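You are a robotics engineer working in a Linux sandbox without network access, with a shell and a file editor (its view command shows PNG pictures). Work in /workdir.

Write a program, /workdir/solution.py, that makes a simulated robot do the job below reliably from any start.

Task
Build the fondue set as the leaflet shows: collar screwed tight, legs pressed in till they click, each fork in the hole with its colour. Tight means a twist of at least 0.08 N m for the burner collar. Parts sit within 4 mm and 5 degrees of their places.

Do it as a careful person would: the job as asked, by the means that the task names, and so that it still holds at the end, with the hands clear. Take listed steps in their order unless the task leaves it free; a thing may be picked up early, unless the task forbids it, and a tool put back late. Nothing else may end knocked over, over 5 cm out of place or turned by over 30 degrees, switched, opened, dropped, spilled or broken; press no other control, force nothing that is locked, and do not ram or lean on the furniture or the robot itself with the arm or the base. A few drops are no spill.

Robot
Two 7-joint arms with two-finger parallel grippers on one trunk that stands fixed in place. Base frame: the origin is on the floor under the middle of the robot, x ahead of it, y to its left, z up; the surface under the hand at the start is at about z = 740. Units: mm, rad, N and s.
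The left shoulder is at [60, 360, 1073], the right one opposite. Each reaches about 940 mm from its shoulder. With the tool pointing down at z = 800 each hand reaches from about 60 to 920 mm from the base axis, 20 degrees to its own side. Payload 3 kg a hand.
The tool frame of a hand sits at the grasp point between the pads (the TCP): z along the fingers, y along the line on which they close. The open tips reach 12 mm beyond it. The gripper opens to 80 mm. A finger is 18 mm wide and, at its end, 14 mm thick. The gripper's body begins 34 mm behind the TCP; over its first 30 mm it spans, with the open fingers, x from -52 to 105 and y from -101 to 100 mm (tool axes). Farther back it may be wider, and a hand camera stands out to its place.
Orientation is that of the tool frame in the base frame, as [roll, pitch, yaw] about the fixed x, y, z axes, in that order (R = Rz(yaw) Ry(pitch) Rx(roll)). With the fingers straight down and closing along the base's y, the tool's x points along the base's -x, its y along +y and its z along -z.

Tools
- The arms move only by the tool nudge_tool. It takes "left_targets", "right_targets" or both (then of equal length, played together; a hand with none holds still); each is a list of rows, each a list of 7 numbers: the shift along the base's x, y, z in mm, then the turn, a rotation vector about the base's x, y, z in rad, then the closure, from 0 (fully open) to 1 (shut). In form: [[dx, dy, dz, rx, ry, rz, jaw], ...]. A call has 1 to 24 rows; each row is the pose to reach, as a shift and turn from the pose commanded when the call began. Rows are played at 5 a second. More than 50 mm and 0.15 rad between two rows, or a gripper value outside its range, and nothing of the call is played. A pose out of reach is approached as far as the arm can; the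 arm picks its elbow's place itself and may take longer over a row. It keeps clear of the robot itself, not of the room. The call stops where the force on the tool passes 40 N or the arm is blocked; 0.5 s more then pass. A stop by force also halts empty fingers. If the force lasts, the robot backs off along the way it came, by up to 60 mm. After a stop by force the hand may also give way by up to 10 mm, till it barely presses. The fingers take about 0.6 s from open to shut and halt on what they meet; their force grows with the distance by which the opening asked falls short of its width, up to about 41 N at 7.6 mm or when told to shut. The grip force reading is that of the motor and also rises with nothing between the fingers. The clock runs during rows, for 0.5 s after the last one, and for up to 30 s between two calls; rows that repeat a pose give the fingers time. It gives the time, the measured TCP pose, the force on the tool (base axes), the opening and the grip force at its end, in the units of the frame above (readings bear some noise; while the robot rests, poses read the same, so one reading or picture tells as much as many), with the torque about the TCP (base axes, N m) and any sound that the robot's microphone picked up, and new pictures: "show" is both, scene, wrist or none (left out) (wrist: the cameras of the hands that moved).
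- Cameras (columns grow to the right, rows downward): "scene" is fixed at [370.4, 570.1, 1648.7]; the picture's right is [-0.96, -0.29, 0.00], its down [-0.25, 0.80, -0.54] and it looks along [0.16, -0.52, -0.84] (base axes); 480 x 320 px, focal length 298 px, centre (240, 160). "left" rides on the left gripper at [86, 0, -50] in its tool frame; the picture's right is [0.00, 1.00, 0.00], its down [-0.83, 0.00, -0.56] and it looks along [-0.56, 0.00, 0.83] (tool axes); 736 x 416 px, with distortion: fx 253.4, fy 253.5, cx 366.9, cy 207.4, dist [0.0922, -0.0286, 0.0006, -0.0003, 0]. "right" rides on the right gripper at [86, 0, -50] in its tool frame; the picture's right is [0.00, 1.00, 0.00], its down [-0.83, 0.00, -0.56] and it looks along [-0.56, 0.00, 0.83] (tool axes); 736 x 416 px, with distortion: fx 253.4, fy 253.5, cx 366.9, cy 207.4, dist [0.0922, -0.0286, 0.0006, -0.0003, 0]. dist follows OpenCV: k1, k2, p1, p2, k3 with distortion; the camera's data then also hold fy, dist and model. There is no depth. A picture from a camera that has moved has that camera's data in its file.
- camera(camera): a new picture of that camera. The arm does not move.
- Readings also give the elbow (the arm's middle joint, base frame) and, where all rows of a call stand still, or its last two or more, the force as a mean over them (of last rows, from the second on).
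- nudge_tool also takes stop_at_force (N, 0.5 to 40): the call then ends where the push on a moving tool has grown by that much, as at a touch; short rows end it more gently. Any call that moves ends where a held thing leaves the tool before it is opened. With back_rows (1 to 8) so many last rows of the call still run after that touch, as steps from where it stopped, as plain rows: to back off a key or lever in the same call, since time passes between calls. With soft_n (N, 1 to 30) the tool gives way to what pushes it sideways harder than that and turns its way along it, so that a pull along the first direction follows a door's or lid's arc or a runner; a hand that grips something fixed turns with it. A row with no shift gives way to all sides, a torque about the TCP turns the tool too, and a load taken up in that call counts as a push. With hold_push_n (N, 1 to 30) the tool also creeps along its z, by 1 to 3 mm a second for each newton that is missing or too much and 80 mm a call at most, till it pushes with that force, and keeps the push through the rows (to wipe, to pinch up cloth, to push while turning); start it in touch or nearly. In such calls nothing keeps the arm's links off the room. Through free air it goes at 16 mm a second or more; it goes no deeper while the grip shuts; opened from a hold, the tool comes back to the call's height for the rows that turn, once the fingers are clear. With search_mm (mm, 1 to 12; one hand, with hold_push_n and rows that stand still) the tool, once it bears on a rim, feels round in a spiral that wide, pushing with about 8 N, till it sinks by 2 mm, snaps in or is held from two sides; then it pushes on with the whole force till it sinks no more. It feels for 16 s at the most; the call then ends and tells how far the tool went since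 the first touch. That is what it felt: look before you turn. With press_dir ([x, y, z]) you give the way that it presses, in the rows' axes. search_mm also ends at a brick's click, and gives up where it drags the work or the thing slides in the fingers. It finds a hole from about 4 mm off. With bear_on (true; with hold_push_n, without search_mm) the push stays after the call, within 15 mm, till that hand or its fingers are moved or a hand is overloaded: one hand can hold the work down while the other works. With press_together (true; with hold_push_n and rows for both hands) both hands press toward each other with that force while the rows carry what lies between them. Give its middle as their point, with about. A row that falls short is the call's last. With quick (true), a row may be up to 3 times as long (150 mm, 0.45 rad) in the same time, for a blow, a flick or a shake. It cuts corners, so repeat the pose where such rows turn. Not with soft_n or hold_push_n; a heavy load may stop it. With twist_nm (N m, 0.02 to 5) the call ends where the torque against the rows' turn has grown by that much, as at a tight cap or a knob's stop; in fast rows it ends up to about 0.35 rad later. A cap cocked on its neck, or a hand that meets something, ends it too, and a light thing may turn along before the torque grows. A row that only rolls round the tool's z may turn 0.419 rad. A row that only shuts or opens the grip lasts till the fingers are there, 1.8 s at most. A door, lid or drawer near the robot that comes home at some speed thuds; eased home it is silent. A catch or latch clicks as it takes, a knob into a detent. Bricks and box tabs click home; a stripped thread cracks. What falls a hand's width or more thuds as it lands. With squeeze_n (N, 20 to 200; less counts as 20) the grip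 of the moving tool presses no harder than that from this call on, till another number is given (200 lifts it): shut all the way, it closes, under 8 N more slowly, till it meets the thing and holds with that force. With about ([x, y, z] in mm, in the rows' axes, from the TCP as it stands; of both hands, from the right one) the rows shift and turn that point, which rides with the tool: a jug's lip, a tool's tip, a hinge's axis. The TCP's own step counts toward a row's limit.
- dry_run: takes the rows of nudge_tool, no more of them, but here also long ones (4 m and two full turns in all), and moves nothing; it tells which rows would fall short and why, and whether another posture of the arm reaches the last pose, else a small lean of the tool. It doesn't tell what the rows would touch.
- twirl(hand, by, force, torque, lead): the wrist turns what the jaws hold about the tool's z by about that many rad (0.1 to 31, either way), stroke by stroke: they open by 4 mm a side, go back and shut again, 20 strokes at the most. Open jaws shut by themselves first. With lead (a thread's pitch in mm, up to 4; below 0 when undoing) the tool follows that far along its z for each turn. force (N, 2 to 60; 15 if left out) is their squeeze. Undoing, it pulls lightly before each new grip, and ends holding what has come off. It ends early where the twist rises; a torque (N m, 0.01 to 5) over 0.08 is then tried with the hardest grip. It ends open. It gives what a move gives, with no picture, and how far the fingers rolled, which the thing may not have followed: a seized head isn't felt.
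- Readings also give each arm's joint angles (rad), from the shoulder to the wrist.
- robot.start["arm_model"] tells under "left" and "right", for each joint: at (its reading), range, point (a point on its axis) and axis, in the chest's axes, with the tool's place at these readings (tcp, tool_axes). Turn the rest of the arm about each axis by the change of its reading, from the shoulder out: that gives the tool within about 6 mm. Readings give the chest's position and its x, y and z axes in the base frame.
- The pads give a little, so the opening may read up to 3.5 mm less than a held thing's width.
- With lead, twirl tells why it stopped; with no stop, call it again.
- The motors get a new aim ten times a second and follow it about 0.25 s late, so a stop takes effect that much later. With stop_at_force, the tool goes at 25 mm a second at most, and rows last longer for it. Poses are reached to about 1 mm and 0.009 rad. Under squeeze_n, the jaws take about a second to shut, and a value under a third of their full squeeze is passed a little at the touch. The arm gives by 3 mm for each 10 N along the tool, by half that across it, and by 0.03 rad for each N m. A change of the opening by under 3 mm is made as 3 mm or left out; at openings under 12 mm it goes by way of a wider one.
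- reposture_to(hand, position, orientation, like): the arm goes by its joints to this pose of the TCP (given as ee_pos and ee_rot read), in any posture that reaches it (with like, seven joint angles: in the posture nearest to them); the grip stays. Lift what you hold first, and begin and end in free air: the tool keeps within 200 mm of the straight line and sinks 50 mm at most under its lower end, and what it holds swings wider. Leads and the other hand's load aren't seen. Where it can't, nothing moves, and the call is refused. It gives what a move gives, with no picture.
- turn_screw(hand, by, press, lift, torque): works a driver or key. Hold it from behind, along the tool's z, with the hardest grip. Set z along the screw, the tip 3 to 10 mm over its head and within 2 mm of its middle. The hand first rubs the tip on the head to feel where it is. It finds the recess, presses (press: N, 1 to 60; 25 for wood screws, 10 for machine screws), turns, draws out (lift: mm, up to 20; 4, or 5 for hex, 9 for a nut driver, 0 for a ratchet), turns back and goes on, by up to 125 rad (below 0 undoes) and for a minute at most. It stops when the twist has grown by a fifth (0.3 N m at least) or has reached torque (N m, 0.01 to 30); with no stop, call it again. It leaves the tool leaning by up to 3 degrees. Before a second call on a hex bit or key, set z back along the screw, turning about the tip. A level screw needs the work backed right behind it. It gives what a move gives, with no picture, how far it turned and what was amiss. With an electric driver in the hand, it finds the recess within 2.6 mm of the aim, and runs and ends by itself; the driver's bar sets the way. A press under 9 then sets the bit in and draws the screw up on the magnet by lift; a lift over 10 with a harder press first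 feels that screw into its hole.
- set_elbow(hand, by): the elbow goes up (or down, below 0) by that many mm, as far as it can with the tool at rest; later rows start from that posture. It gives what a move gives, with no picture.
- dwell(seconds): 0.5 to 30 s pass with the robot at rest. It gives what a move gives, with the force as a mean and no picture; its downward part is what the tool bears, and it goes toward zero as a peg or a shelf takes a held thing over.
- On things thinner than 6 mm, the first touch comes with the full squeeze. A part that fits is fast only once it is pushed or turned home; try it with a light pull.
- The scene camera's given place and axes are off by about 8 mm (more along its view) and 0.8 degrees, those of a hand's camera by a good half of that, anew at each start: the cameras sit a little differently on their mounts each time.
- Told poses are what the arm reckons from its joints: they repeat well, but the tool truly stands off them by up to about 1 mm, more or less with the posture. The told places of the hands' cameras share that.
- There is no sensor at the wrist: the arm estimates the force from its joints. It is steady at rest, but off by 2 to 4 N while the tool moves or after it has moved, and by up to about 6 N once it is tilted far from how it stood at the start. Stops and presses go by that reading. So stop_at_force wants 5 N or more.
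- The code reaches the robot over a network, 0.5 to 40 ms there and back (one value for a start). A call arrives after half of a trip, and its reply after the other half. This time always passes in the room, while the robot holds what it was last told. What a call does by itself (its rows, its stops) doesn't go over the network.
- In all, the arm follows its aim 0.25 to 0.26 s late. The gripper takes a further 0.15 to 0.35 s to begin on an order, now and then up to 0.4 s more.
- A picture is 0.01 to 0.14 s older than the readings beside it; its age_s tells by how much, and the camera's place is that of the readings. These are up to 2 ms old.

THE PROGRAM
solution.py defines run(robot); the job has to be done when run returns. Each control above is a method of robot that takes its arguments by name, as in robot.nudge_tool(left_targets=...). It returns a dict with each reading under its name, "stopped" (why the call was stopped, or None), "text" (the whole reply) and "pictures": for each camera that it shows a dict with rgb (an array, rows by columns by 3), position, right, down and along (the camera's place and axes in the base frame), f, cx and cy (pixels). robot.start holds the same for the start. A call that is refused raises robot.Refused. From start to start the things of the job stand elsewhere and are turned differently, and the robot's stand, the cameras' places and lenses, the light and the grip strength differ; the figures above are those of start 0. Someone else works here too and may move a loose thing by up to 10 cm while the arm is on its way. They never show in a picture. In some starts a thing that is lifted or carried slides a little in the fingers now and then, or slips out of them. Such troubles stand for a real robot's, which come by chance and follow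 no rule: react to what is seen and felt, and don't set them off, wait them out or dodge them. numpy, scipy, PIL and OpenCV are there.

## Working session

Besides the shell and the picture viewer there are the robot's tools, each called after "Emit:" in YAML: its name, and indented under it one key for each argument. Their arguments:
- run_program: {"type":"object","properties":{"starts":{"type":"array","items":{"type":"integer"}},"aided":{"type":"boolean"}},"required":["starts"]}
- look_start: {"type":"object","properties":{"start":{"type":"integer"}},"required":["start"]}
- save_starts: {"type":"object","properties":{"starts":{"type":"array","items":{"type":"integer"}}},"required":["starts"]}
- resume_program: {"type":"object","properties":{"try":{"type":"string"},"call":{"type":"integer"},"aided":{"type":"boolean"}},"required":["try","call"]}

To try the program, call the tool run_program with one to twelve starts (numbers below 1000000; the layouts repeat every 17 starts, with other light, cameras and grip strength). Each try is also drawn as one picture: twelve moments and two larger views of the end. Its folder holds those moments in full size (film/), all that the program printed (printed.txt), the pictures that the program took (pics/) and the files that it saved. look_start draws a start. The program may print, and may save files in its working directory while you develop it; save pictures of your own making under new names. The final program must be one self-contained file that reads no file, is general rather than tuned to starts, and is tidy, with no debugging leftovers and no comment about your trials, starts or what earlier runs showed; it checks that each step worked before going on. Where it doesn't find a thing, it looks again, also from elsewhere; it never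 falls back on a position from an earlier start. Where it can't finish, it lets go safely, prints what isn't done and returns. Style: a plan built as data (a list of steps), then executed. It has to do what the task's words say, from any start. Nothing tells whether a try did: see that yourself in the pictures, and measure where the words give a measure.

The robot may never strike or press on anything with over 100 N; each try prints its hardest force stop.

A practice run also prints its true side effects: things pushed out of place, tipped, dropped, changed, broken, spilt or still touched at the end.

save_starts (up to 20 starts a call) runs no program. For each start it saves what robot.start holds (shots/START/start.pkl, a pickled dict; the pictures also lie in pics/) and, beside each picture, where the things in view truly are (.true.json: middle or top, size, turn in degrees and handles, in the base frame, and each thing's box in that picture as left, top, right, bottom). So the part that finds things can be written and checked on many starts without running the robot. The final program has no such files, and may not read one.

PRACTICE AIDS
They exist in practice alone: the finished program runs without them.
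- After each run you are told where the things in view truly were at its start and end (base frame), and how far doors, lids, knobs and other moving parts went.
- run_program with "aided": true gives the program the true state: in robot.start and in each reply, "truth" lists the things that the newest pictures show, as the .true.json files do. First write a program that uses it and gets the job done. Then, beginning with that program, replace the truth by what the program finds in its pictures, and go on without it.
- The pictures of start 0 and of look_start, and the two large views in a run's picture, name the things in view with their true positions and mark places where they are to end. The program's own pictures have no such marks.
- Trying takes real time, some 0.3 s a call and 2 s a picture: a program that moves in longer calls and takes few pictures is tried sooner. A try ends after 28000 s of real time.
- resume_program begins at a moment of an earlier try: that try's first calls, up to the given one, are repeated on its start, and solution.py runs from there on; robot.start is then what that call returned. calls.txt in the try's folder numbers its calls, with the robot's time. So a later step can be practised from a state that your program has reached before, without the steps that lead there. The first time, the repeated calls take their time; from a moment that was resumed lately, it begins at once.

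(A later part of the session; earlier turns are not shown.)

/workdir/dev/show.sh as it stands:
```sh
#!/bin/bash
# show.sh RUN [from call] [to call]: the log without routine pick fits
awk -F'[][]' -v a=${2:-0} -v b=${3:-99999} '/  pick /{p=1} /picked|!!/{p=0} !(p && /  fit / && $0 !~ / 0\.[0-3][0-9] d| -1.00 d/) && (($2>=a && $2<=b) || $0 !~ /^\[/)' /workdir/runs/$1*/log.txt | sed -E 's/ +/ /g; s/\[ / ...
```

Emit:
resume_program:
  try: "018_start0"
  call: 309
  aided: true

```text
start 0: the program ran to its end; ended at 898 s after 122 calls; force stops 0; side effects: none; picture: runs/020_start0/film.png
truly, at the start (base frame, mm): fondue board middle [667.0, -30.0, 761.0], turned -89.0 degrees; burner bowl middle [495.0, -261.0, 753.0], turned -99.0 degrees; fuel cup middle [461.0, -187.0, 756.0], turned -175.0 degrees; snuffer middle [471.0, -9.0, 753.0], turned -75.0 degrees; pot ring middle [518.0, -458.0, 748.0], turned -22.0 degrees; cheese pot middle [766.0, -388.0, 778.0], turned 90.0 degrees; fork rail middle [745.0, 340.0, 762.0], turned -177.0 degrees; red dipping fork middle [531.0, 318.0, 760.0], turned -95.0 degrees; yellow dipping fork middle [540.0, 420.0, 760.0], turned -95.0 degrees; green dipping fork middle [526.0, 250.0, 760.0], turned -95.0 degrees; blue dipping fork middle [537.0, 386.0, 760.0], turned -95.0 degrees; white dipping fork middle [529.0, 284.0, 760.0], turned -95.0 degrees; purple dipping fork middle [534.0, 352.0, 760.0], turned -95.0 degrees; pickle bowl middle [826.0, 214.0, 761.0], turned -136.0 degrees; pickle bowl middle [846.0, 87.0, 761.0], turned 131.0 degrees; pickle bowl middle [839.0, -168.0, 761.0], turned -43.0 degrees
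truly, at the end (base frame, mm): fondue board middle [667.0, -30.0, 761.0], turned -89.0 degrees; burner bowl middle [638.0, -31.0, 767.0], turned -90.0 degrees; snuffer middle [667.0, -31.0, 807.0], turned -119.0 degrees; pot ring middle [667.0, -30.0, 860.0], turned 1.0 degrees; cheese pot middle [706.0, -43.0, 898.0], turned 73.0 degrees; fork rail middle [745.0, 340.0, 762.0], turned -177.0 degrees; red dipping fork middle [531.0, 318.0, 760.0], turned -95.0 degrees; yellow dipping fork middle [540.0, 420.0, 760.0], turned -95.0 degrees; green dipping fork middle [526.0, 250.0, 760.0], turned -95.0 degrees; blue dipping fork middle [537.0, 386.0, 760.0], turned -95.0 degrees; white dipping fork middle [529.0, 284.0, 760.0], turned -95.0 degrees; purple dipping fork middle [534.0, 352.0, 760.0], turned -95.0 degrees; pickle bowl middle [603.0, -165.0, 775.0], turned -46.0 degrees; pickle bowl middle [668.0, -165.0, 775.0], turned 133.0 degrees; pickle bowl middle [735.0, -165.0, 775.0], turned 64.0 degrees; burner collar middle [667.0, -31.0, 787.0], turned -155.0 degrees
[409] fork rail: it is not where it was
[420] fork rail: it is not where it was
[431] fork rail: it is not where it was
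 1586, in run
    try: (globals().get('dev_run') or _run)(Proxy(robot))
  File "solution.py", line 1594, in dev_run
    carry_out(sc, step)
  File "solution.py", line 1559, in g
    r = f(*a, **k)
  File "solution.py", line 1469, in carry_out
    raise Trouble("gave up")
<run_path>.Trouble: gave up
```

```bash
cd /workdir && dev/show.sh 020 | cut -c1-200
```

```text
[310] dwell r {'seconds': 0.5} [610. -6.5 927.6] F [1.4 -1.3 -0.7] op 42.4 | 
[310] === 9 cheese pot t=672 real=40
[310] pick right [767. -388. 779.] cost 0.7 grip [58. -40. 64.] z [0. 0. -1.] q [-0.09 0.74 -0. 1.41 -0. 1. -1.05]
[321] fit cheese pot x1 0.38 d [0.46 -0.03 -0.55] [0.3 -1. -2. ]
[321] GRIP changed True [0.55 -0.49 -0.6 ] [3.43 -0.79 -4.52] op 4.3
[321] picked: op 4.3 F [1.1 0. -6.7] M [-0.24 -0.1 -0.06]
[321] insert
[324] fit cheese pot x1 0.45 d [-0.34 -0.38 0.88] [-0.6 0.8 0.3]
[324] fit cheese pot x1 0.44 d [-0.35 -0.34 0.99] [-0.7 -0.7 0.4]
[326] fit cheese pot x1 0.45 d [-0.08 -0.15 0.21] [-0.1 0.2 -0.1]
[326] fit cheese pot x1 0.45 d [-0.08 -0.15 0.21] [-0.1 0.2 -0.1]
[326] fit board x1 0.54 d [0.51 0.41 0.04] [0. 0. 0.]
[326] fit base x1 0.32 d [0.1 0.34 0.13] [-0. 0. 0.1]
[328] r {'stop_at_force': 7} [708.3 -85.3 925.3] F [1.1 2. -3. ] op 4.3 | stopped in row 9 
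[328] inserted at [0.65 0.53 0.82] F [1.1 2. -3. ]
[331] fit cheese pot x1 0.69 d [0.96 0.23 1.65] [0.1 0.1 1.4]
[331] === 10 pickle bowl t=707 real=90
[331] pick right [610. -280. 761.] cost 0.8 grip [0. 0. 39.] z [0.3 0. -0.96] q [0.06 0.27 0.1 2.38 0.36 0.23 -0.71]
[342] picked: op 54.5 F [-0.7 1.3 0.7] M [-0.22 -0.08 -0.12]
[342] insert
[344] fit pickle bowl x1 0.61 d [-0.04 0.05 0.01] [-0.1 0.1 0. ]
[344] fit pickle bowl x1 0.64 d [0.02 0.27 0.77] [-0.2 -2. 0.1]
[346] fit pickle bowl x1 0.59 d [-0.03 0.05 0.01] [-0. 0. 0.]
[346] fit pickle bowl x1 0.59 d [-0.03 0.26 0.01] [-0.1 0. 0. ]
[346] fit board x1 0.45 d [0.26 -0.07 0.34] [0.1 -0. -0. ]
[346] fit base x1 0.46 d [0.03 0.01 0.14] [0. -0. -0.]
[348] r {'stop_at_force': 7} [668.3 -163.9 793.2] F [-0.8 0.1 0.3] op 54.5 | stopped in row 10 
[348] inserted at [0.78 0.02 0.8 ] F [-0.8 0.1 0.3]
[351] fit pickle bowl x1 0.56 d [-1.15 0.15 1.85] [0.3 -0.1 -0. ]
[351] === 11 pickle bowl t=741 real=135
[351] pick right [839. -168. 761.] cost 1.3 grip [0. 26. 39.] z [-0. 0. -1.] q [0.22 1.02 -0.01 0.98 0.01 1.15 0.74]
[364] GRIP changed True [-0.5 -0.81 -3.46] [5.35 0.04 0.72] op 5.1
[364] picked: op 5.1 F [0.7 -1. -0.8] M [0.05 0.04 0.07]
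[364] insert
[368] fit pickle bowl x1 0.41 d [-0.17 0.25 0.18] [0.8 0.3 0.3]
[368] fit pickle bowl x1 0.42 d [-0.14 0.27 -1.13] [0.7 1.7 0.7]
[370] fit pickle bowl x1 0.36 d [0.15 -0.05 -0.46] [0.3 -0. -0.3]
[370] fit pickle bowl x1 0.36 d [0.31 -0.06 -2.01] [0.2 1.2 -0.1]
[370] fit board x1 0.44 d [0.2 0.04 -0.22] [-0.3 0. -0. ]
[370] fit base x1 0.44 d [-0.05 -0.01 -0.16] [-0. 0. 0.]
[372] r {'stop_at_force': 7} [758.7 -170.1 792.4] F [-0.2 -0.3 1.2] op 5.1 | stopped in row 10 
[372] inserted at [0.35 0.08 0.51] F [-0.2 -0.3 1.2]
[375] fit pickle bowl x1 0.75 d [0.13 -1.04 1.19] [-0.1 0.1 -0. ]
[375] === 12 pickle bowl t=784 real=192
[375] pick left [826. 214. 761.] cost 1.0 grip [0. 0. 37.] z [0. 0. -1.] q [0.19 1. 0. 1.02 0. 1.12 -0.86]
[388] picked: op 52.9 F [0. 0.7 -2.1] M [0.01 0.12 -0.26]
[388] insert
[393] fit pickle bowl x1 0.38 d [0.11 0.05 -0.09] [-0.1 0. 0. ]
[393] fit pickle bowl x1 0.36 d [0.23 0.25 -0.19] [-0.2 -0. 0. ]
[395] fit pickle bowl x1 0.32 d [0.07 0.04 -0.05] [-0.1 0. 0. ]
[395] fit pickle bowl x1 0.32 d [0.15 0.23 -0.1 ] [-0.2 0. 0. ]
[395] fit board x1 0.27 d [0.25 -0.95 0.36] [0.1 0.1 -0.2]
[395] fit base x1 0.27 d [0.22 -0.95 0.42] [0.1 0. -0.2]
[397] l {'stop_at_force': 7} [603.2 -166.2 791.5] F [-0.1 0.3 1.1] op 52.9 | stopped in row 10 
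[397] inserted at [-0.31 -1.7 1.31] F [-0.1 0.3 1.1]
[400] fit pickle bowl x1 0.58 d [-0.5 -0.71 1.59] [-0.5 0.4 -0. ]
[400] === 13 fork rail t=835 real=253
[400] pick left [745. 340. 762.] cost 4.1 grip [-85. 0. 38.] z [0.34 0. -0.94] q [-0.2 0.66 0.03 1.62 0.41 0.94 -1.94]
[407] fit fork rail x1 0.32 d [-0.01 -0.42 0.05] [-0.1 -0. -0. ]
[409] fit fork rail x1 0.13 d [-0.02 0.42 -0.65] [0.7 0. 0.1]
[409] !! fork rail: it is not where it was
[412] search fork rail 1 [0.8]
[412] pick left [744. 340. 762.] cost 4.1 grip [-85. 0. 38.] z [0.34 0. -0.94] q [-0.2 0.66 0.03 1.62 0.41 0.95 -1.94]
[418] fit fork rail x1 0.32 d [-0.32 -0.24 -0.19] [-0.1 -0. -0. ]
[420] fit fork rail x1 0.14 d [-1.37 -1.13 -0.11] [0.1 -0. -1.3]
[420] !! fork rail: it is not where it was
[423] search fork rail 1 [0.8]
[423] pick left [744. 341. 762.] cost 4.1 grip [-85. 0. 38.] z [0.34 0. -0.94] q [-0.2 0.66 0.03 1.62 0.41 0.94 -1.94]
[429] fit fork rail x1 0.32 d [0.33 -0.05 -0.05] [-0.1 -0. -0. ]
[431] fit fork rail x1 0.11 d [0.65 -0.21 -0.27] [0.6 -0.1 0.8]
[431] !! fork rail: it is not where it was
[431] Traceback (most recent call last):
 File "solution.py", line 1586, in run
 try: (globals().get('dev_run') or _run)(Proxy(robot))
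 File "solution.py", line 1594, in dev_run
 carry_out(sc, step)
 File "solution.py", line 1559, in g
 r = f(*a, **k)
 File "solution.py", line 1469, in carry_out
 raise Trouble("gave up")
<run_path>.Trouble: gave up

[431] END t=898 real=315
```

```bash
cd /workdir; ls; wc -l src/*.py dev/*.py; cat src/00_head.py src/10_parts.py
```

```text
__pycache__
dev
pics
runs
shots
solution.py
src
start0
tmp
   111 src/00_head.py
   173 src/10_parts.py
   323 src/20_vision.py
   197 src/30_arm.py
   288 src/40_scene.py
   154 src/50_grips.py
   262 src/60_job.py
    37 dev/base0.py
    23 dev/cam0.py
     9 dev/e1.py
    30 dev/e2.py
    30 dev/e3.py
    29 dev/e4.py
    32 dev/e5.py
     6 dev/from.py
    80 dev/hook.py
    47 dev/lib.py
    22 dev/m1.py
    24 dev/m2.py
    27 dev/m3.py
    20 dev/m4.py
    26 dev/m5.py
    58 dev/meas.py
    32 dev/replay.py
    27 dev/t1.py
     8 dev/t10.py
    46 dev/t11.py
    16 dev/t12.py
    12 dev/t13.py
    21 dev/t14.py
    21 dev/t15.py
    23 dev/t16.py
    18 dev/t17.py
     5 dev/t18.py
    28 dev/t2.py
    13 dev/t3.py
    13 dev/t4.py
    17 dev/t5.py
     9 dev/t6.py
     9 dev/t7.py
    20 dev/t8.py
    10 dev/t9.py
     7 dev/v1.py
    15 dev/v2.py
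     6 dev/v3.py
    15 dev/x1.py
    11 dev/x2.py
    18 dev/x3.py
  2428 total
"""Builds the fondue set in the order of its leaflet.

The hand cameras are calibrated on the board, every part is found by matching a model of its edges
and colours, and PLAN (at the end of the file) is then worked off step by step.
Lengths are in mm, angles in rad, forces in N. A pose is a 4 x 4 matrix.
"""
from contextlib import suppress
from dataclasses import dataclass, field, replace
from functools import cached_property
from itertools import product

import cv2
import numpy as np
from scipy.spatial import cKDTree
from scipy.spatial.transform import Rotation

X, Y, Z = np.eye(3)


class Trouble(Exception):
    """An action did not come out as it should."""


# ------------------------------------------------------------------------------------------ geometry

def shift(x=0.0, y=0.0, z=0.0):
    """Translation; the arguments may be arrays, which gives a stack of poses."""
    offset = np.stack(np.broadcast_arrays(x, y, z), -1)
    pose = np.tile(np.eye(4), offset.shape[:-1] + (1, 1))
    pose[..., :3, 3] = offset
    return pose


def turn(axis, angle=1.0):
    """Rotation by the vector axis * angle; an array of angles gives a stack of poses."""
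    vector = np.asarray(angle, float)[..., None] * np.asarray(axis, float)
    pose = np.tile(np.eye(4), vector.shape[:-1] + (1, 1))
    pose[..., :3, :3] = Rotation.from_rotvec(vector.reshape(-1, 3)).as_matrix().reshape(vector.shape + (3,))
    return pose


def inverse(pose):
    return np.linalg.inv(pose)


def apply(pose, points):
    return rotate(pose, points) + pose[..., None, :3, 3]


def rotate(pose, vectors):
    return np.asarray(vectors) @ np.swapaxes(pose[..., :3, :3], -1, -2)


def spot(pose):
    return pose[..., :3, 3]


def length(vectors):
    return np.linalg.norm(vectors, axis=-1)


def unit(vectors):
    return vectors / np.maximum(length(vectors), 1e-9)[..., None]


def wrap(angle):
    return (angle + np.pi) % (2 * np.pi) - np.pi


def turn_between(start, end):
    """Rotation vector, in base axes, that takes one orientation to the other."""
    return Rotation.from_matrix(end[..., :3, :3] @ np.swapaxes(start[..., :3, :3], -1, -2)).as_rotvec()


def heading(pose):
    """The turn about the vertical that is left of a pose once its lean is taken out."""
    return np.arctan2(pose[..., 1, 0] - pose[..., 0, 1], pose[..., 0, 0] + pose[..., 1, 1])


def lean(pose):
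    return np.arccos(np.clip(pose[..., 2, 2], -1, 1))


def nudged(pose, offset, rotation=(0, 0, 0), pivot=None):
    """The pose turned about a pivot (its own origin by default) and shifted, both in base axes."""
    pivot = spot(pose) if pivot is None else pivot
    return shift(*(pivot + offset)) @ turn(rotation) @ shift(*-pivot) @ pose


def spread_over(start, end, gap):
    return np.linspace(start, end, max(2, int(np.ceil(np.max(length(np.atleast_1d(np.subtract(end, start)))) / gap)) + 1))


def box_skin(low, high, gap=5.0):
    """Points on the surface of a box."""
    grid = np.stack(np.meshgrid(*(spread_over(a, b, gap) for a, b in zip(low, high))), -1).reshape(-1, 3)
    return grid[(np.isclose(grid, low) | np.isclose(grid, high)).any(1)]


def hoop(radius, z, count, x=0.0, y=0.0, first=0.0):
    angle = first + np.arange(count) * 2 * np.pi / count
    return np.c_[x + radius * np.cos(angle), y + radius * np.sin(angle), np.full(count, float(z))]


def lathe_skin(*profile, gap=5.0):
    """Points on the surface that a profile of (radius, z) corners sweeps about the z axis."""
    outline = np.concatenate([spread_over(a, b, gap) for a, b in zip(profile, profile[1:])])
    return np.concatenate([hoop(r, z, int(2 * np.pi * r / gap) + 1) for r, z in outline])


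DOWN = turn(Y, np.pi)


# --------------------------------------------------------------------------------------------- parts

def edge_rows(points, tangents, facing, limb, tone):
    """Edge points: place, direction, the way the face looks, a rod's radius, and which side is brighter.

    Seen from the camera, tone +1 means brighter on the right of the direction (outside a circle or rod).
    """
    count = len(points)
    return np.c_[points, np.broadcast_to(tangents, (count, 3)), np.broadcast_to(facing, (count, 3)),
                 np.full(count, float(limb)), np.full(count, float(tone))]


def circle(radius, z, x=0.0, y=0.0, tone=0, half=0, count=0):
    """A level circle seen from above, or only its near (half=1) or far (half=-1) half."""
    radial = hoop(1, 0, count or int(np.clip(radius * 1.5, 8, 48)))
    return edge_rows(radial * radius + (x, y, z), np.cross(Z, radial), half * radial if half else Z, 0, tone)


def line(start, end, tone=0, facing=Z, limb=0.0, gap=5.0):
    marks = spread_over(np.array(start, float), end, gap)
    return edge_rows((marks[1:] + marks[:-1]) / 2, unit(marks[-1] - marks[0]), facing, limb, tone)


def rod(start, end, radius, tone=0, gap=5.0):
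    """The two outlines of a cylinder, wherever they lie for the camera."""
    return np.r_[line(start, end, tone, 0, radius, gap), line(end, start, tone, 0, radius, gap)]


def post(radius, low, high, x=0.0, y=0.0, tone=0, gap=5.0):
    return rod((x, y, low), (x, y, high), radius, tone, gap)


def frame(x0, x1, y0, y1, z, tone=0, gap=8.0):
    corners = [(x0, y0, z), (x1, y0, z), (x1, y1, z), (x0, y1, z)]
    return np.concatenate([line(a, b, tone, gap=gap) for a, b in zip(corners, corners[1:] + corners[:1])])


@dataclass(eq=False)
class Kind:
    """What a part looks like and how much room it takes, in its own frame."""
    name: str
    skin: np.ndarray
    outlines: list = ()
    swatches: list = ()             # (colour, points); a part without a hub is searched for by the first point
    rests: list = (np.eye(4),)      # its poses when it lies on a top at z = 0, the usual one first
    folds: int = 1                  # it looks the same so many times in a turn; 0 if it is round
    swing: float = np.pi            # how far it may be turned either way
    hub: int = 0                    # so many of its first outlines are round about z; it is searched for by those

    @cached_property
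    def edges(self):
        return np.concatenate(self.outlines).astype(np.float32)

    @cached_property
    def middle(self):
        return (self.skin.min(0) + self.skin.max(0)) / 2

    @cached_property
    def radius(self):
        return length(self.skin - self.middle).max()


TABLE_LEVEL = 740.0
BOARD_TOP = 25.5
RECESS_DEPTH = 12.0
SOCKETS = [(x, y) for x in (45.3, -45.3) for y in (45.3, -45.3)]
BOWL_RECESSES = [(x, -135.0) for x in (66.0, 0.0, -66.0)]
PINS = [(-58, 10.5), (-58, -10.5), (-88, 145), (88, 145)]
RAIL_HOLES = dict(zip(("red", "yellow", "green", "blue", "white", "purple"), np.arange(-65.0, 66, 26)))
LYING = turn(Y, -np.pi / 2)

BOARD = Kind(
    "board",
    np.concatenate([box_skin((-105, -175, -BOARD_TOP), (105, 175, 0))]
                   + [lathe_skin((3, 0), (3, 16)) + (x, y, 0) for x, y in PINS]),
    [circle(27.2, 0, tone=1), frame(-105, 105, -175, 175, 0, gap=10),
     np.concatenate([circle(25.2, 0, x, y, tone=1) for x, y in BOWL_RECESSES]),
     np.concatenate([circle(7.85, 0, x, y, tone=1) for x, y in SOCKETS]),
     np.concatenate([circle(4.0, 0, x, y, tone=1) for x, y in SOCKETS])],
    [("wood", [(x, y, 0) for y in (-165, 165, 0) for x in (-92, 92)]),
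     ("table", [(x, y, -BOARD_TOP) for x, y in ((0, 205), (0, -205), (140, 100), (140, -100), (-130, 100), (-130, -100))])],
    [shift(z=BOARD_TOP)], hub=1)

BURNER = Kind(
    "burner bowl",
    np.concatenate([lathe_skin((0, 0), (26.4, 0), (26.4, 26)), box_skin((-62, -6, 13), (-26, 6, 16)),
                    box_skin((-85, -6.5, 13), (-62, 6.5, 26))]),
    [circle(26.3, 25.9), circle(23.4, 26, tone=1), post(26.3, 4, 24),
     line((-60, -6, 15.7), (-29, -6, 15.7), gap=4), line((-29, 6, 15.7), (-60, 6, 15.7), gap=4),
     rod((-83, 0, 20), (-64, 0, 20), 6.9, tone=1, gap=3)],
    [("black", [(-73, 0, 24), (-79, 0, 24), (-67, 0, 24)]), ("light", [(-73, 22, 10), (-73, -22, 10), (-104, 0, 10)])], hub=2)

CUP = Kind(
    "fuel cup", lathe_skin((0, 0), (22, 0), (22, 33), (0, 33)),
    [circle(22, 33), circle(20.2, 33, tone=1), post(22, 4, 31)],
    [("blue", np.r_[[(0, 0, 33)], hoop(15, 33, 6)])], folds=0)

COLLAR = Kind(
    "burner collar", lathe_skin((30, 0), (30, 25), (12.5, 25)),
    [circle(29.3, 24.9), circle(12.8, 25, tone=1), post(29.7, 3, 12), post(29.4, 20, 24, gap=2),
     np.concatenate([circle(2.3, 25, x, y, tone=1)[::2] for x, y, _ in hoop(20.7, 0, 12)])],
    [("dim", [(0, 0, 25)]), ("light", hoop(16, 25, 4))], folds=12)

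SNUFFER = Kind(
    "snuffer", lathe_skin((0, 0), (11, 0), (11, 6), (17.4, 6), (17.4, 9), (8.2, 9), (8.2, 26), (0, 26)),
    [circle(17.4, 8.9), circle(16.9, 5.9, half=1), post(8, 10, 23, tone=1, gap=2.5), circle(7.2, 8.9, tone=1, half=1),
     circle(7.8, 25.4, tone=1, half=-1)],
    [("black", np.r_[[(0, 0, 22)], hoop(4, 24, 3)]), ("light", hoop(28, 5, 6))], folds=0)

LEG = Kind(
    "stand leg", lathe_skin((0, 0), (3, 0), (3, 10), (6.2, 10), (6.2, 95), (3, 95), (3, 107), (0, 107)),
    [post(6.2, 12, 93, tone=1), circle(6.0, 10, tone=1, half=1, count=18), circle(6.2, 95, tone=1, half=-1, count=18), post(3, 97, 106, gap=2)],
    [("black", [(0, 0, z) for z in (52, 20, 36, 68, 84)])],
    [shift(z=7), shift(z=6.2) @ LYING], folds=0)

RING = Kind(
    "pot ring",
    np.concatenate([lathe_skin((45, 0), (76, 0), (76, 9), (45, 9), (45, 0))]
                   + [apply(turn(Z, k * np.pi / 2), box_skin((58, -6, 9), (66, 6, 17))) for k in range(4)]),
    [circle(75.7, 9, tone=1, half=-1), circle(75.6, 0, tone=1, half=1), circle(45.4, 8.7, tone=-1, half=1), circle(45, 0.8, tone=-1, half=-1),
     np.concatenate([circle(3.6, 9, x, y, tone=1) for x, y in SOCKETS])],
    [("black", hoop(60, 9, 8)), ("light", np.r_[hoop(25, 0, 3), hoop(95, 0, 4)])], folds=4, hub=4)

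POT = Kind(
    "cheese pot",
    np.concatenate([lathe_skin((0, 0), (54, 0), (67, 25), (72, 71.5)),
                    apply(shift(72, 0, 55) @ turn(Y, 1.41), lathe_skin((10, 0), (10, 80), (0, 80)))]),
    [circle(71.8, 70.9, half=-1), circle(68.6, 71.4, tone=-1), post(70.9, 56, 68, gap=3), rod((84, 0, 57), (147, 0, 67.4), 10.4, tone=1, gap=4)],
    [("black", [(x, 0, 43 + x / 6) for x in (115, 95, 138)]), ("light", np.r_[[(115, 26, 60), (115, -26, 60)], hoop(40, 70, 5)])], hub=2)

BOWL = Kind(
    "pickle bowl", lathe_skin((0, 0), (24, 0), (24, 12), (28, 24), (28, 42)),
    [circle(27.7, 41.3, half=-1), circle(24.9, 42, tone=1), circle(23.7, 0.7, half=1), post(27.4, 24, 40, gap=3), post(23.8, 2, 11, gap=3)],
    [("beige", np.r_[[(0, 0, 42)], hoop(14, 42, 5)])], folds=0)

RAIL = Kind(
    "fork rail", box_skin((-100, -22, 0), (100, 22, 45)),
    [frame(-100, 100, -22, 22, 45),
     np.concatenate([circle(6.0, 45, x, y) for x in RAIL_HOLES.values() for y in (-13.5, 13.5)]),
     np.concatenate([circle(3.8, 45, x, tone=1) for x in RAIL_HOLES.values()]),
     circle(3.3, 45, -88, tone=1), circle(5.3, 45, 88, tone=1)],
    [(colour, [(x, -13.5, 45), (x, 13.5, 45)]) for colour, x in RAIL_HOLES.items()])


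def fork(colour):
    swatches = [(colour, [(0, 0, z) for z in (200, 191, 209)]), ("black", [(0, 0, z) for z in (152, 128, 178)])]
    return Kind(
        colour + " fork", lathe_skin((3.5, 0), (3.5, 25), (1.5, 30), (1.5, 120), (6.5, 122), (6.5, 215), (0, 215)),
        [post(5.9, 126, 183, tone=1), post(6.15, 187, 213), circle(6.2, 185, half=1), circle(6.0, 214.7, half=-1),
         post(1.6, 30, 116, gap=7), post(3.3, 3, 21)],
        swatches[::-1] if colour == "white" else swatches, [shift(z=20) @ LYING, shift(z=6.5) @ LYING], folds=0)


FORKS = {colour: fork(colour) for colour in RAIL_HOLES}

LEAFLET = Kind(
    "leaflet", box_skin((0, -216, -3), (306, 216, 0), gap=7),
    [frame(0, 306, -216, 216, 0, gap=14), frame(13, 72, -178, -80, 0, tone=1, gap=6)],
    [("wood", [(x, y, 0) for x in (20, 64) for y in (-105, -150)]), ("white", [(42, y, 0) for y in (-195, -62, 100)])],
    [turn(Y, -np.pi / 3)], swing=0.4)

BLOCK_HOLES = [shift(x, 0, 7) for x in (-54, -18, 18, 54)]
LEG_BLOCK = Kind(
    "leg block", box_skin((-72, -22, 0), (72, 22, 17)),
    [frame(-72, 72, -22, 22, 17)] + [LEG.edges + np.r_[spot(hole), np.zeros(8)] for hole in BLOCK_HOLES],
    [("black", [(x, 0, z) for z in (80, 35) for x in (-18, 54, -54, 18)]), ("wood", [(x, y, 17) for x in (-36, 36) for y in (-15, 15)])],
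    swing=np.pi / 2)

FORK_IN_RACK = shift(141, 0, 20) @ LYING
FORK_RACK = Kind("fork rack", np.concatenate([box_skin((-42, -105, 0), (88, 105, 6))]
                                             + [box_skin((x, -105, 6), (x + 10, 105, 21)) for x in (-42, 78)]))
```

```bash
cd /workdir; cat src/20_vision.py
```

```text
# -------------------------------------------------------------------------------------------- vision

# Each colour is a box in (brightness, redness, yellowness), all relative to the table's white.
COLOURS = {
    "black": ((0.0, -0.12, -0.15), (0.42, 0.16, 0.22)),
    "dim": ((0.0, -0.12, -0.15), (0.6, 0.16, 0.22)),
    "light": ((0.4, -1, -1), (9, 1, 1)),
    "table": ((0.55, -0.04, -0.04), (9, 0.04, 0.05)),
    "white": ((0.7, -0.04, -0.04), (9, 0.05, 0.08)),
    "beige": ((0.25, -0.03, 0.025), (1.1, 0.06, 0.16)),
    "wood": ((0.35, 0.06, 0.1), (1.3, 0.2, 0.28)),
    "red": ((0.15, 0.27, 0.0), (1.2, 1, 0.36)),
    "yellow": ((0.4, -0.02, 0.22), (1.3, 0.15, 0.6)),
    "green": ((0.15, -1, 0.0), (1.2, -0.06, 0.4)),
    "blue": ((0.15, -1, -1), (1.2, 0.0, -0.1)),
    "purple": ((0.15, 0.07, -1), (1.2, 0.3, -0.04)),
}
COLOUR_BLUR = np.array([0.12, 0.025, 0.025], np.float32)


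def resemblance(shades, colour):
    low, high = np.array(COLOURS[colour], np.float32)
    outside = np.maximum(np.maximum(low - shades, shades - high), 0) / COLOUR_BLUR
    return np.exp(-(outside ** 2).sum(-1))


class View:
    """A picture of a hand camera, with the pose of that hand."""

    def __init__(self, picture, tool, mount, hand, robot_skin):
        self.tool, self.mount, self.hand, self.robot_skin = tool, mount, hand, robot_skin
        self.focal = np.array([picture["f"], picture.get("fy", picture["f"])], np.float32)
        self.centre = np.array([picture["cx"], picture["cy"]], np.float32)
        self.lens = [float(k) for k in picture.get("dist", np.zeros(5))]
        self.image = cv2.GaussianBlur(np.asarray(picture["rgb"], np.float32), (0, 0), 0.7)
        self.size = np.array(self.image.shape[1::-1])
        self.veil = None

    @property
    def camera(self):
        return self.tool @ self.mount

    @cached_property
    def shades(self):
        bright = self.image.mean(-1)
        tint = np.ptp(self.image, axis=-1) / (bright + 1)
        pale = (bright >= np.percentile(bright, 40)) & (bright > 50)
        pale &= tint <= np.percentile(tint[pale], 25)
        red, green, blue = np.moveaxis(self.image / np.median(self.image[pale], 0), -1, 0)
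        total = red + green + blue
        return np.stack([total / 3, (red - green) / (total + 0.1), ((red + green) / 2 - blue) / (total + 0.1)], -1)

    @cached_property
    def slopes(self):
        """Per pixel: the edge's direction as a doubled angle, scaled by how clear it is, and the slope of brightness."""
        dx, dy = (cv2.Sobel(self.image, cv2.CV_32F, *order) for order in ((1, 0), (0, 1)))
        xx, yy, xy = (cv2.GaussianBlur((a * b).sum(-1), (0, 0), 0.9) for a, b in ((dx, dx), (dy, dy), (dx, dy)))
        power = xx + yy + max(8 * np.median(xx + yy), 1500)
        return np.stack([(xx - yy) / power, 2 * xy / power, dx.sum(-1), dy.sum(-1)], -1)

    def project(self, points):
        """Pixels and depths of points, and which of them lie in the picture."""
        camera = self.camera.astype(points.dtype)
        x, y, depth = np.moveaxis((points - spot(camera)) @ camera[:3, :3], -1, 0)
        x, y = np.clip(np.stack([x, y]) / np.maximum(depth, 1), -2, 2)
        k1, k2, p1, p2, k3 = self.lens
        r2 = x * x + y * y
        gain = 1 + r2 * (k1 + r2 * (k2 + r2 * k3))
        u = (x * gain + 2 * p1 * x * y + p2 * (r2 + 2 * x * x)) * self.focal[0] + self.centre[0]
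        v = (y * gain + 2 * p2 * x * y + p1 * (r2 + 2 * y * y)) * self.focal[1] + self.centre[1]
        inside = (depth > 12) & (r2 < 3) & (u > 1) & (v > 1) & (u < self.size[0] - 2) & (v < self.size[1] - 2)
        return np.stack([u, v], -1), depth, inside

    def sample(self, layer, pixels):
        u, v = (np.clip(pixels[..., k] + 0.5, 0, self.size[k] - 1).astype(np.int32) for k in (0, 1))
        return layer[v, u]

    def hide_behind(self, clutter):
        """From now on, ignore what the robot and these surface points hide."""
        pixels, depth, inside = self.project(np.r_[self.robot_skin, clutter].astype(np.float32))
        self.veil = np.full(self.image.shape[:2], 1e4, np.float32)
        bands = (12, 45, 70, 110, 180, 300, 2000)
        for near, far in zip(bands, bands[1:]):
            chosen = inside & (depth >= near) & (depth < far)
            layer = np.full_like(self.veil, 1e4)
            np.minimum.at(layer, tuple(np.rint(pixels[chosen, ::-1]).astype(int).T), depth[chosen])
            width = int(2.5 * self.focal[0] / max(near, 30)) * 2 + 1
            self.veil = np.minimum(self.veil, cv2.erode(layer, np.ones((width, width), np.uint8)))

    def sight(self, points):
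        pixels, depth, inside = self.project(points)
        return pixels, inside & (depth < self.sample(self.veil, pixels) + 10)

    def trace(self, edges, poses):
        """Where edge points lie at these poses: in space, in the picture, their normals there, and if they show."""
        points, tangents = apply(poses, edges[:, :3]), rotate(poses, edges[:, 3:6])
        to_eye = spot(self.camera).astype(points.dtype) - points
        across, limb = np.cross(tangents, to_eye), edges[:, 9:10]
        ratio = np.minimum(limb / (length(across)[..., None] + 1e-3), 1)
        across = unit(across)
        points = points + limb * (across * np.sqrt(1 - ratio ** 2) + np.cross(across, tangents) * ratio)
        pixels, seen = self.sight(points)
        along = unit(self.project(points + tangents)[0] - pixels)
        seen &= ((rotate(poses, edges[:, 6:9]) * to_eye).sum(-1) >= 0) & (ratio[..., 0] < 0.8)
        return points, pixels, np.stack([-along[..., 1], along[..., 0]], -1), seen

    def edge_support(self, edges, poses):
        """For each pose: how clearly the picture bears the visible edges out (0 to 1), and the share that is visible."""
        _, pixels, normals, seen = self.trace(edges, poses.astype(np.float32))
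        cos2, sin2, dx, dy = np.moveaxis(self.sample(self.slopes, pixels), -1, 0)
        nx, ny = np.moveaxis(normals, -1, 0)
        support = np.maximum(cos2 * (nx * nx - ny * ny) + 2 * sin2 * nx * ny, 0) * (edges[:, 10] * (nx * dx + ny * dy) >= 0)
        return (support * seen).sum(-1) / (seen.sum(-1) + 0.05 * len(edges)), seen.mean(-1)

    def colour_at(self, colour, points):
        """How well the colour at points agrees (0 to 1); what cannot be seen counts as fair."""
        pixels, seen = self.sight(points)
        return np.where(seen, resemblance(self.sample(self.shades, pixels), colour), 0.6)

    def find_edges(self, pixels, normals, tones, window):
        """Offsets along the normals to the edges that are really there, and how far each can be trusted."""
        steps = np.arange(-np.ceil(window) - 1.5, np.ceil(window) + 1.6, 0.5)
        probe = pixels[:, None] + steps[:, None] * normals[:, None]
        along = normals[:, None, ::-1] * (1, -1)
        profile = sum(cv2.remap(self.image, (probe + k * along).astype(np.float32), None, cv2.INTER_CUBIC) for k in (-1, 0, 1)) / 3
        rise = profile[:, 2:] - profile[:, :-2]
        strength = length(rise) * (tones[:, None] * rise.sum(-1) >= 0)
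        before, here, after, steps = strength[:, :-2], strength[:, 1:-1], strength[:, 2:], steps[2:-2]
        peaks = np.where((here >= before) & (here > after), here, 0)
        best = np.arange(len(pixels)), np.argmax(np.sqrt(peaks) * np.exp(-0.5 * (steps / window) ** 2), 1)
        fine = 0.25 * (before - after)[best] / np.minimum((before - 2 * here + after)[best], -1e-6)
        return steps[best[1]] + np.clip(fine, -0.5, 0.5), np.clip((peaks[best] - 2) / 10, 0, 1)


def twist(amounts):
    return shift(*np.moveaxis(amounts[..., :3], -1, 0)) @ turn(amounts[..., 3:])


@dataclass
class Guess:
    """A part's supposed pose, and how far it may be off along and about the axes of a frame."""
    kind: Kind
    pose: np.ndarray
    slack: tuple
    frame: np.ndarray = None
    change: np.ndarray = field(default_factory=lambda: np.zeros(6))

    def __post_init__(self):
        self.slack = np.array(self.slack, float)
        if self.frame is None:
            self.frame = shift(*apply(self.pose, [self.kind.middle])[0])

    def changed_by(self, change):
        return self.frame @ twist(change) @ inverse(self.frame) @ self.pose

    @property
    def best(self):
        return self.changed_by(self.change)


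def resting(mm, rad):
    return mm, mm, 0.3, 0.003, 0.003, rad


def home_in(views, guess, rounds=4, count=400):
    """Tries poses all over the guess's slack, then ever closer around the best one."""
    noise = np.random.default_rng(0).standard_normal((rounds, count, 6))
    noise[:, 0] = 0
    edges = guess.kind.edges[::1 + len(guess.kind.edges) // 160]
    for k in range(rounds):
        changes = guess.change + noise[k] * guess.slack * 0.45 ** k
        poses = guess.changed_by(changes)
        supports, shares = np.stack([view.edge_support(edges, poses) for view in views], 1)
        merit = (supports * shares).sum(0) / (shares.sum(0) + 0.05) - 0.004 * ((changes / guess.slack) ** 2).sum(1)
        guess.change = changes[np.argmax(merit)]


def adjust(views, guesses, mount_slack=(0.4, 0.4, 0.4, 0.001, 0.001, 0.001), windows=(2.5, 1.8, 1.3, 1.0)):
    """Least squares on the edges, for the guesses and the cameras' mounts together. Returns the fitted mounts."""
    mounts = {view.hand: view.mount for view in views}
    hands = list(mounts)
    state = np.array([guess.change for guess in guesses] + [np.zeros(6)] * len(hands))
    stiffness = np.concatenate([guess.slack for guess in guesses] + [mount_slack] * len(hands)) ** -2.0

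    def effect(slopes, points, frame_):
        return np.c_[slopes @ frame_[:3, :3], np.cross(points - spot(frame_), slopes) @ frame_[:3, :3]]

    for window in np.repeat(windows, 2):
        normal, pull = np.diag(stiffness), -stiffness * state.ravel()
        for view, (index, guess) in product(views, enumerate(guesses)):
            *traced, seen = view.trace(guess.kind.edges, guess.best)
            points, pixels, normals = (column[seen] for column in traced)
            if not seen.any():
                continue
            offsets, trust = view.find_edges(pixels, normals, guess.kind.edges[seen, 10], window)
            weights = trust / (1 + (offsets / (0.35 * window)) ** 2)
            slopes = ((view.project(points[:, None] + 0.1 * np.eye(3))[0] - pixels[:, None]) * normals[:, None]).sum(-1) / 0.1
            rows = np.zeros((len(points),) + state.shape)
            rows[:, index] = effect(slopes, points, guess.frame @ shift(*guess.change[:3]))
            rows[:, len(guesses) + hands.index(view.hand)] = -effect(slopes, points, view.camera)
            rows = rows.reshape(len(points), -1)
            normal += (rows.T * weights) @ rows
            pull += rows.T @ (weights * offsets)
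        state = state + np.linalg.solve(normal, pull).reshape(state.shape)
        for guess, change in zip(guesses, state):
            guess.change = change
        for view in views:
            view.mount = mounts[view.hand] @ twist(state[len(guesses) + hands.index(view.hand)])
    fitted = {view.hand: view.mount for view in views}
    for view in views:
        view.mount = mounts[view.hand]
    return fitted


def likeness(views, kind, poses, enough=0.55):
    """How well the views agree with the part at each pose (0 to 1); near and full views count most.

    It is marked down unless one view shows at least the share enough of its edges.
    """
    total = weight = seen = 0
    for view in views:
        support, share = view.edge_support(kind.edges, poses)
        colours = [view.colour_at(colour, apply(poses, points)).mean(-1) for colour, points in kind.swatches]
        worth = (share * 300 / length(spot(view.camera) - apply(poses, [kind.middle])[..., 0, :])) ** 2
        total = total + worth * support * (0.2 + 0.4 * np.mean(colours, 0) + 0.4 * np.min(colours, 0))
        weight, seen = weight + worth, np.maximum(seen, share)
    return total / (weight + 1e-9) * np.minimum(1, seen / enough)


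def best_apart(kind, poses, merits, count):
    """Indices of the best poses, leaving out those that lie where a better one does."""
    corners = apply(poses, kind.middle + np.outer((-0.5, 0.5), Z if kind.folds == 0 else X) * kind.radius * (kind.folds < 2))
    left, chosen = np.argsort(-merits), []
    while len(left) and len(chosen) < count:
        chosen.append(left[0])
        left = left[length(corners[left] - corners[left[0]]).max(-1) > 15]
    return chosen


def sweep(view, kind, rest, low, high, count):
    """The likeliest poses of a part that lies like rest within a rectangle, judged from one view."""
    marks = [(colour, point) for colour, points in kind.swatches for point in apply(rest, points)]
    anchor = spot(rest) if kind.hub else marks[0][1]
    gap = 2.5 if kind.hub else max(2.5, kind.radius / 60)
    grid = np.stack(np.meshgrid(*(np.arange(a, b, gap) for a, b in zip(low, high)), anchor[2]), -1).reshape(-1, 3)
    grid = grid[length(grid - spot(view.camera)) < 520].astype(np.float32)
    if kind.hub:
        hub, grid = np.concatenate(kind.outlines[:kind.hub], dtype=np.float32), grid[view.project(grid)[2]]
        for samples, keep in ((10, 3000), (100, 100)):
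            support, share = view.edge_support(hub[::1 + len(hub) // samples], shift(*(grid - anchor).T) @ rest)
            grid = grid[np.argsort(-support * np.minimum(share, 0.6))[:keep]]
    else:
        grid = grid[view.colour_at(marks[0][0], grid) > 0.65]
    swing = kind.swing / kind.folds if kind.folds else np.pi * (lean(rest) > 0.1)
    arm = length(apply(rest, kind.edges[:, :3])[:, :2] - anchor[:2]).max()
    turns = turn(Z, np.linspace(-swing, swing, int(swing * arm / gap) + 1, endpoint=False))
    places, yaws = np.divmod(np.arange(len(grid) * len(turns)), len(turns))
    flaws = np.zeros(len(places))
    for colour, point in marks:
        flaws += 1 - view.colour_at(colour, grid[places] + np.float32(rotate(turns, [point - anchor])[:, 0])[yaws])
        keep = flaws <= max(0.8, np.median(flaws)) if len(flaws) > 15000 else slice(None)
        places, yaws, flaws = places[keep], yaws[keep], flaws[keep]
    poses = shift(*grid[places].T) @ (turns @ shift(*-anchor) @ rest)[yaws]
    on_table = ((spot(poses)[:, :2] > low) & (spot(poses)[:, :2] < high)).all(1)
    poses, colours = poses[on_table], np.maximum(1 - 1.5 * flaws[on_table] / len(marks), 0)
    if not len(poses):
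        return []
    for samples, keep in ((20, 600), (160, 200)):
        support, share = view.edge_support(kind.edges[::1 + len(kind.edges) // samples], poses)
        merits = support * np.minimum(share / 0.4, 1) * colours
        order = np.argsort(-merits)[:keep]
        poses, colours, merits = poses[order], colours[order], merits[order]
    return [poses[k] for k in best_apart(kind, poses, merits, count)]


def search(views, kind, rest, low, high, count):
    """Up to count (likeness, pose) pairs for a part within a rectangle, the best first."""
    poses = np.array([pose for view in views for pose in sweep(view, kind, rest, low, high, count + 1)])
    found = []
    for k in best_apart(kind, poses, likeness(views, kind, poses), count + 3) if len(poses) else ():
        guess = Guess(kind, poses[k], resting(3, 3 / kind.radius))
        near = [view for view in views if view.edge_support(kind.edges, poses[k])[1] > 0.15]
        if near:
            home_in(near, guess, 2, 150)
            adjust(near, [guess], windows=(2, 1.2))
            found.append(guess.best)
    if not found:
        return []
    merits = likeness(views, kind, np.array(found))
    return [(merits[k], found[k]) for k in best_apart(kind, np.array(found), merits, count)]


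def table_outline(views, height):
    """The low and high corner of the table's top, from where its colour shows."""
    xs, ys = np.arange(100.0, 1300, 5), np.arange(-1100.0, 1100, 5)
    grid = np.stack(np.meshgrid(xs, ys, height, indexing="ij"), -1)[:, :, 0]
    votes = np.zeros(grid.shape[:2])
    for view in views:
        pixels, seen = view.sight(grid)
        pale = resemblance(view.sample(view.shades, pixels), "table")
        votes += seen * (pale - 0.4) / length(grid - spot(view.camera)) ** 3
    top = cv2.morphologyEx((votes > 0).astype(np.uint8), cv2.MORPH_OPEN, np.ones((7, 7), np.uint8))
    _, labels, stats, _ = cv2.connectedComponentsWithStats(top)
    top = labels == 1 + np.argmax(stats[1:, cv2.CC_STAT_AREA])
    columns = top[:, top.any(0)]
    front, back = np.percentile(columns.argmax(0), 25), np.percentile(len(xs) - 1 - columns[::-1].argmax(0), 40)
    return np.array([xs[int(front)], ys[top.any(0)][0]]), np.array([xs[int(back)], ys[top.any(0)][-1]])


def calibrate(views, board_poses):
    """Fits the board and the cameras' mounts to all views, from each first guess. Returns (likeness, board, mounts)."""
    results, nominal = [], [view.mount for view in views]
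    for pose in board_poses:
        guess = Guess(BOARD, pose, (20, 20, 10, 0.001, 0.001, 0.1))
        mounts = adjust(views, [guess], (8, 8, 15, 0.02, 0.02, 0.02), (14, 12, 10, 8, 6, 4, 3, 2, 1.5, 1))
        for view in views:
            view.mount = mounts[view.hand]
        results.append((likeness(views, BOARD, guess.best), guess.best, mounts))
        for view, mount in zip(views, nominal):
            view.mount = mount
    return max(results, key=lambda result: result[0])
```

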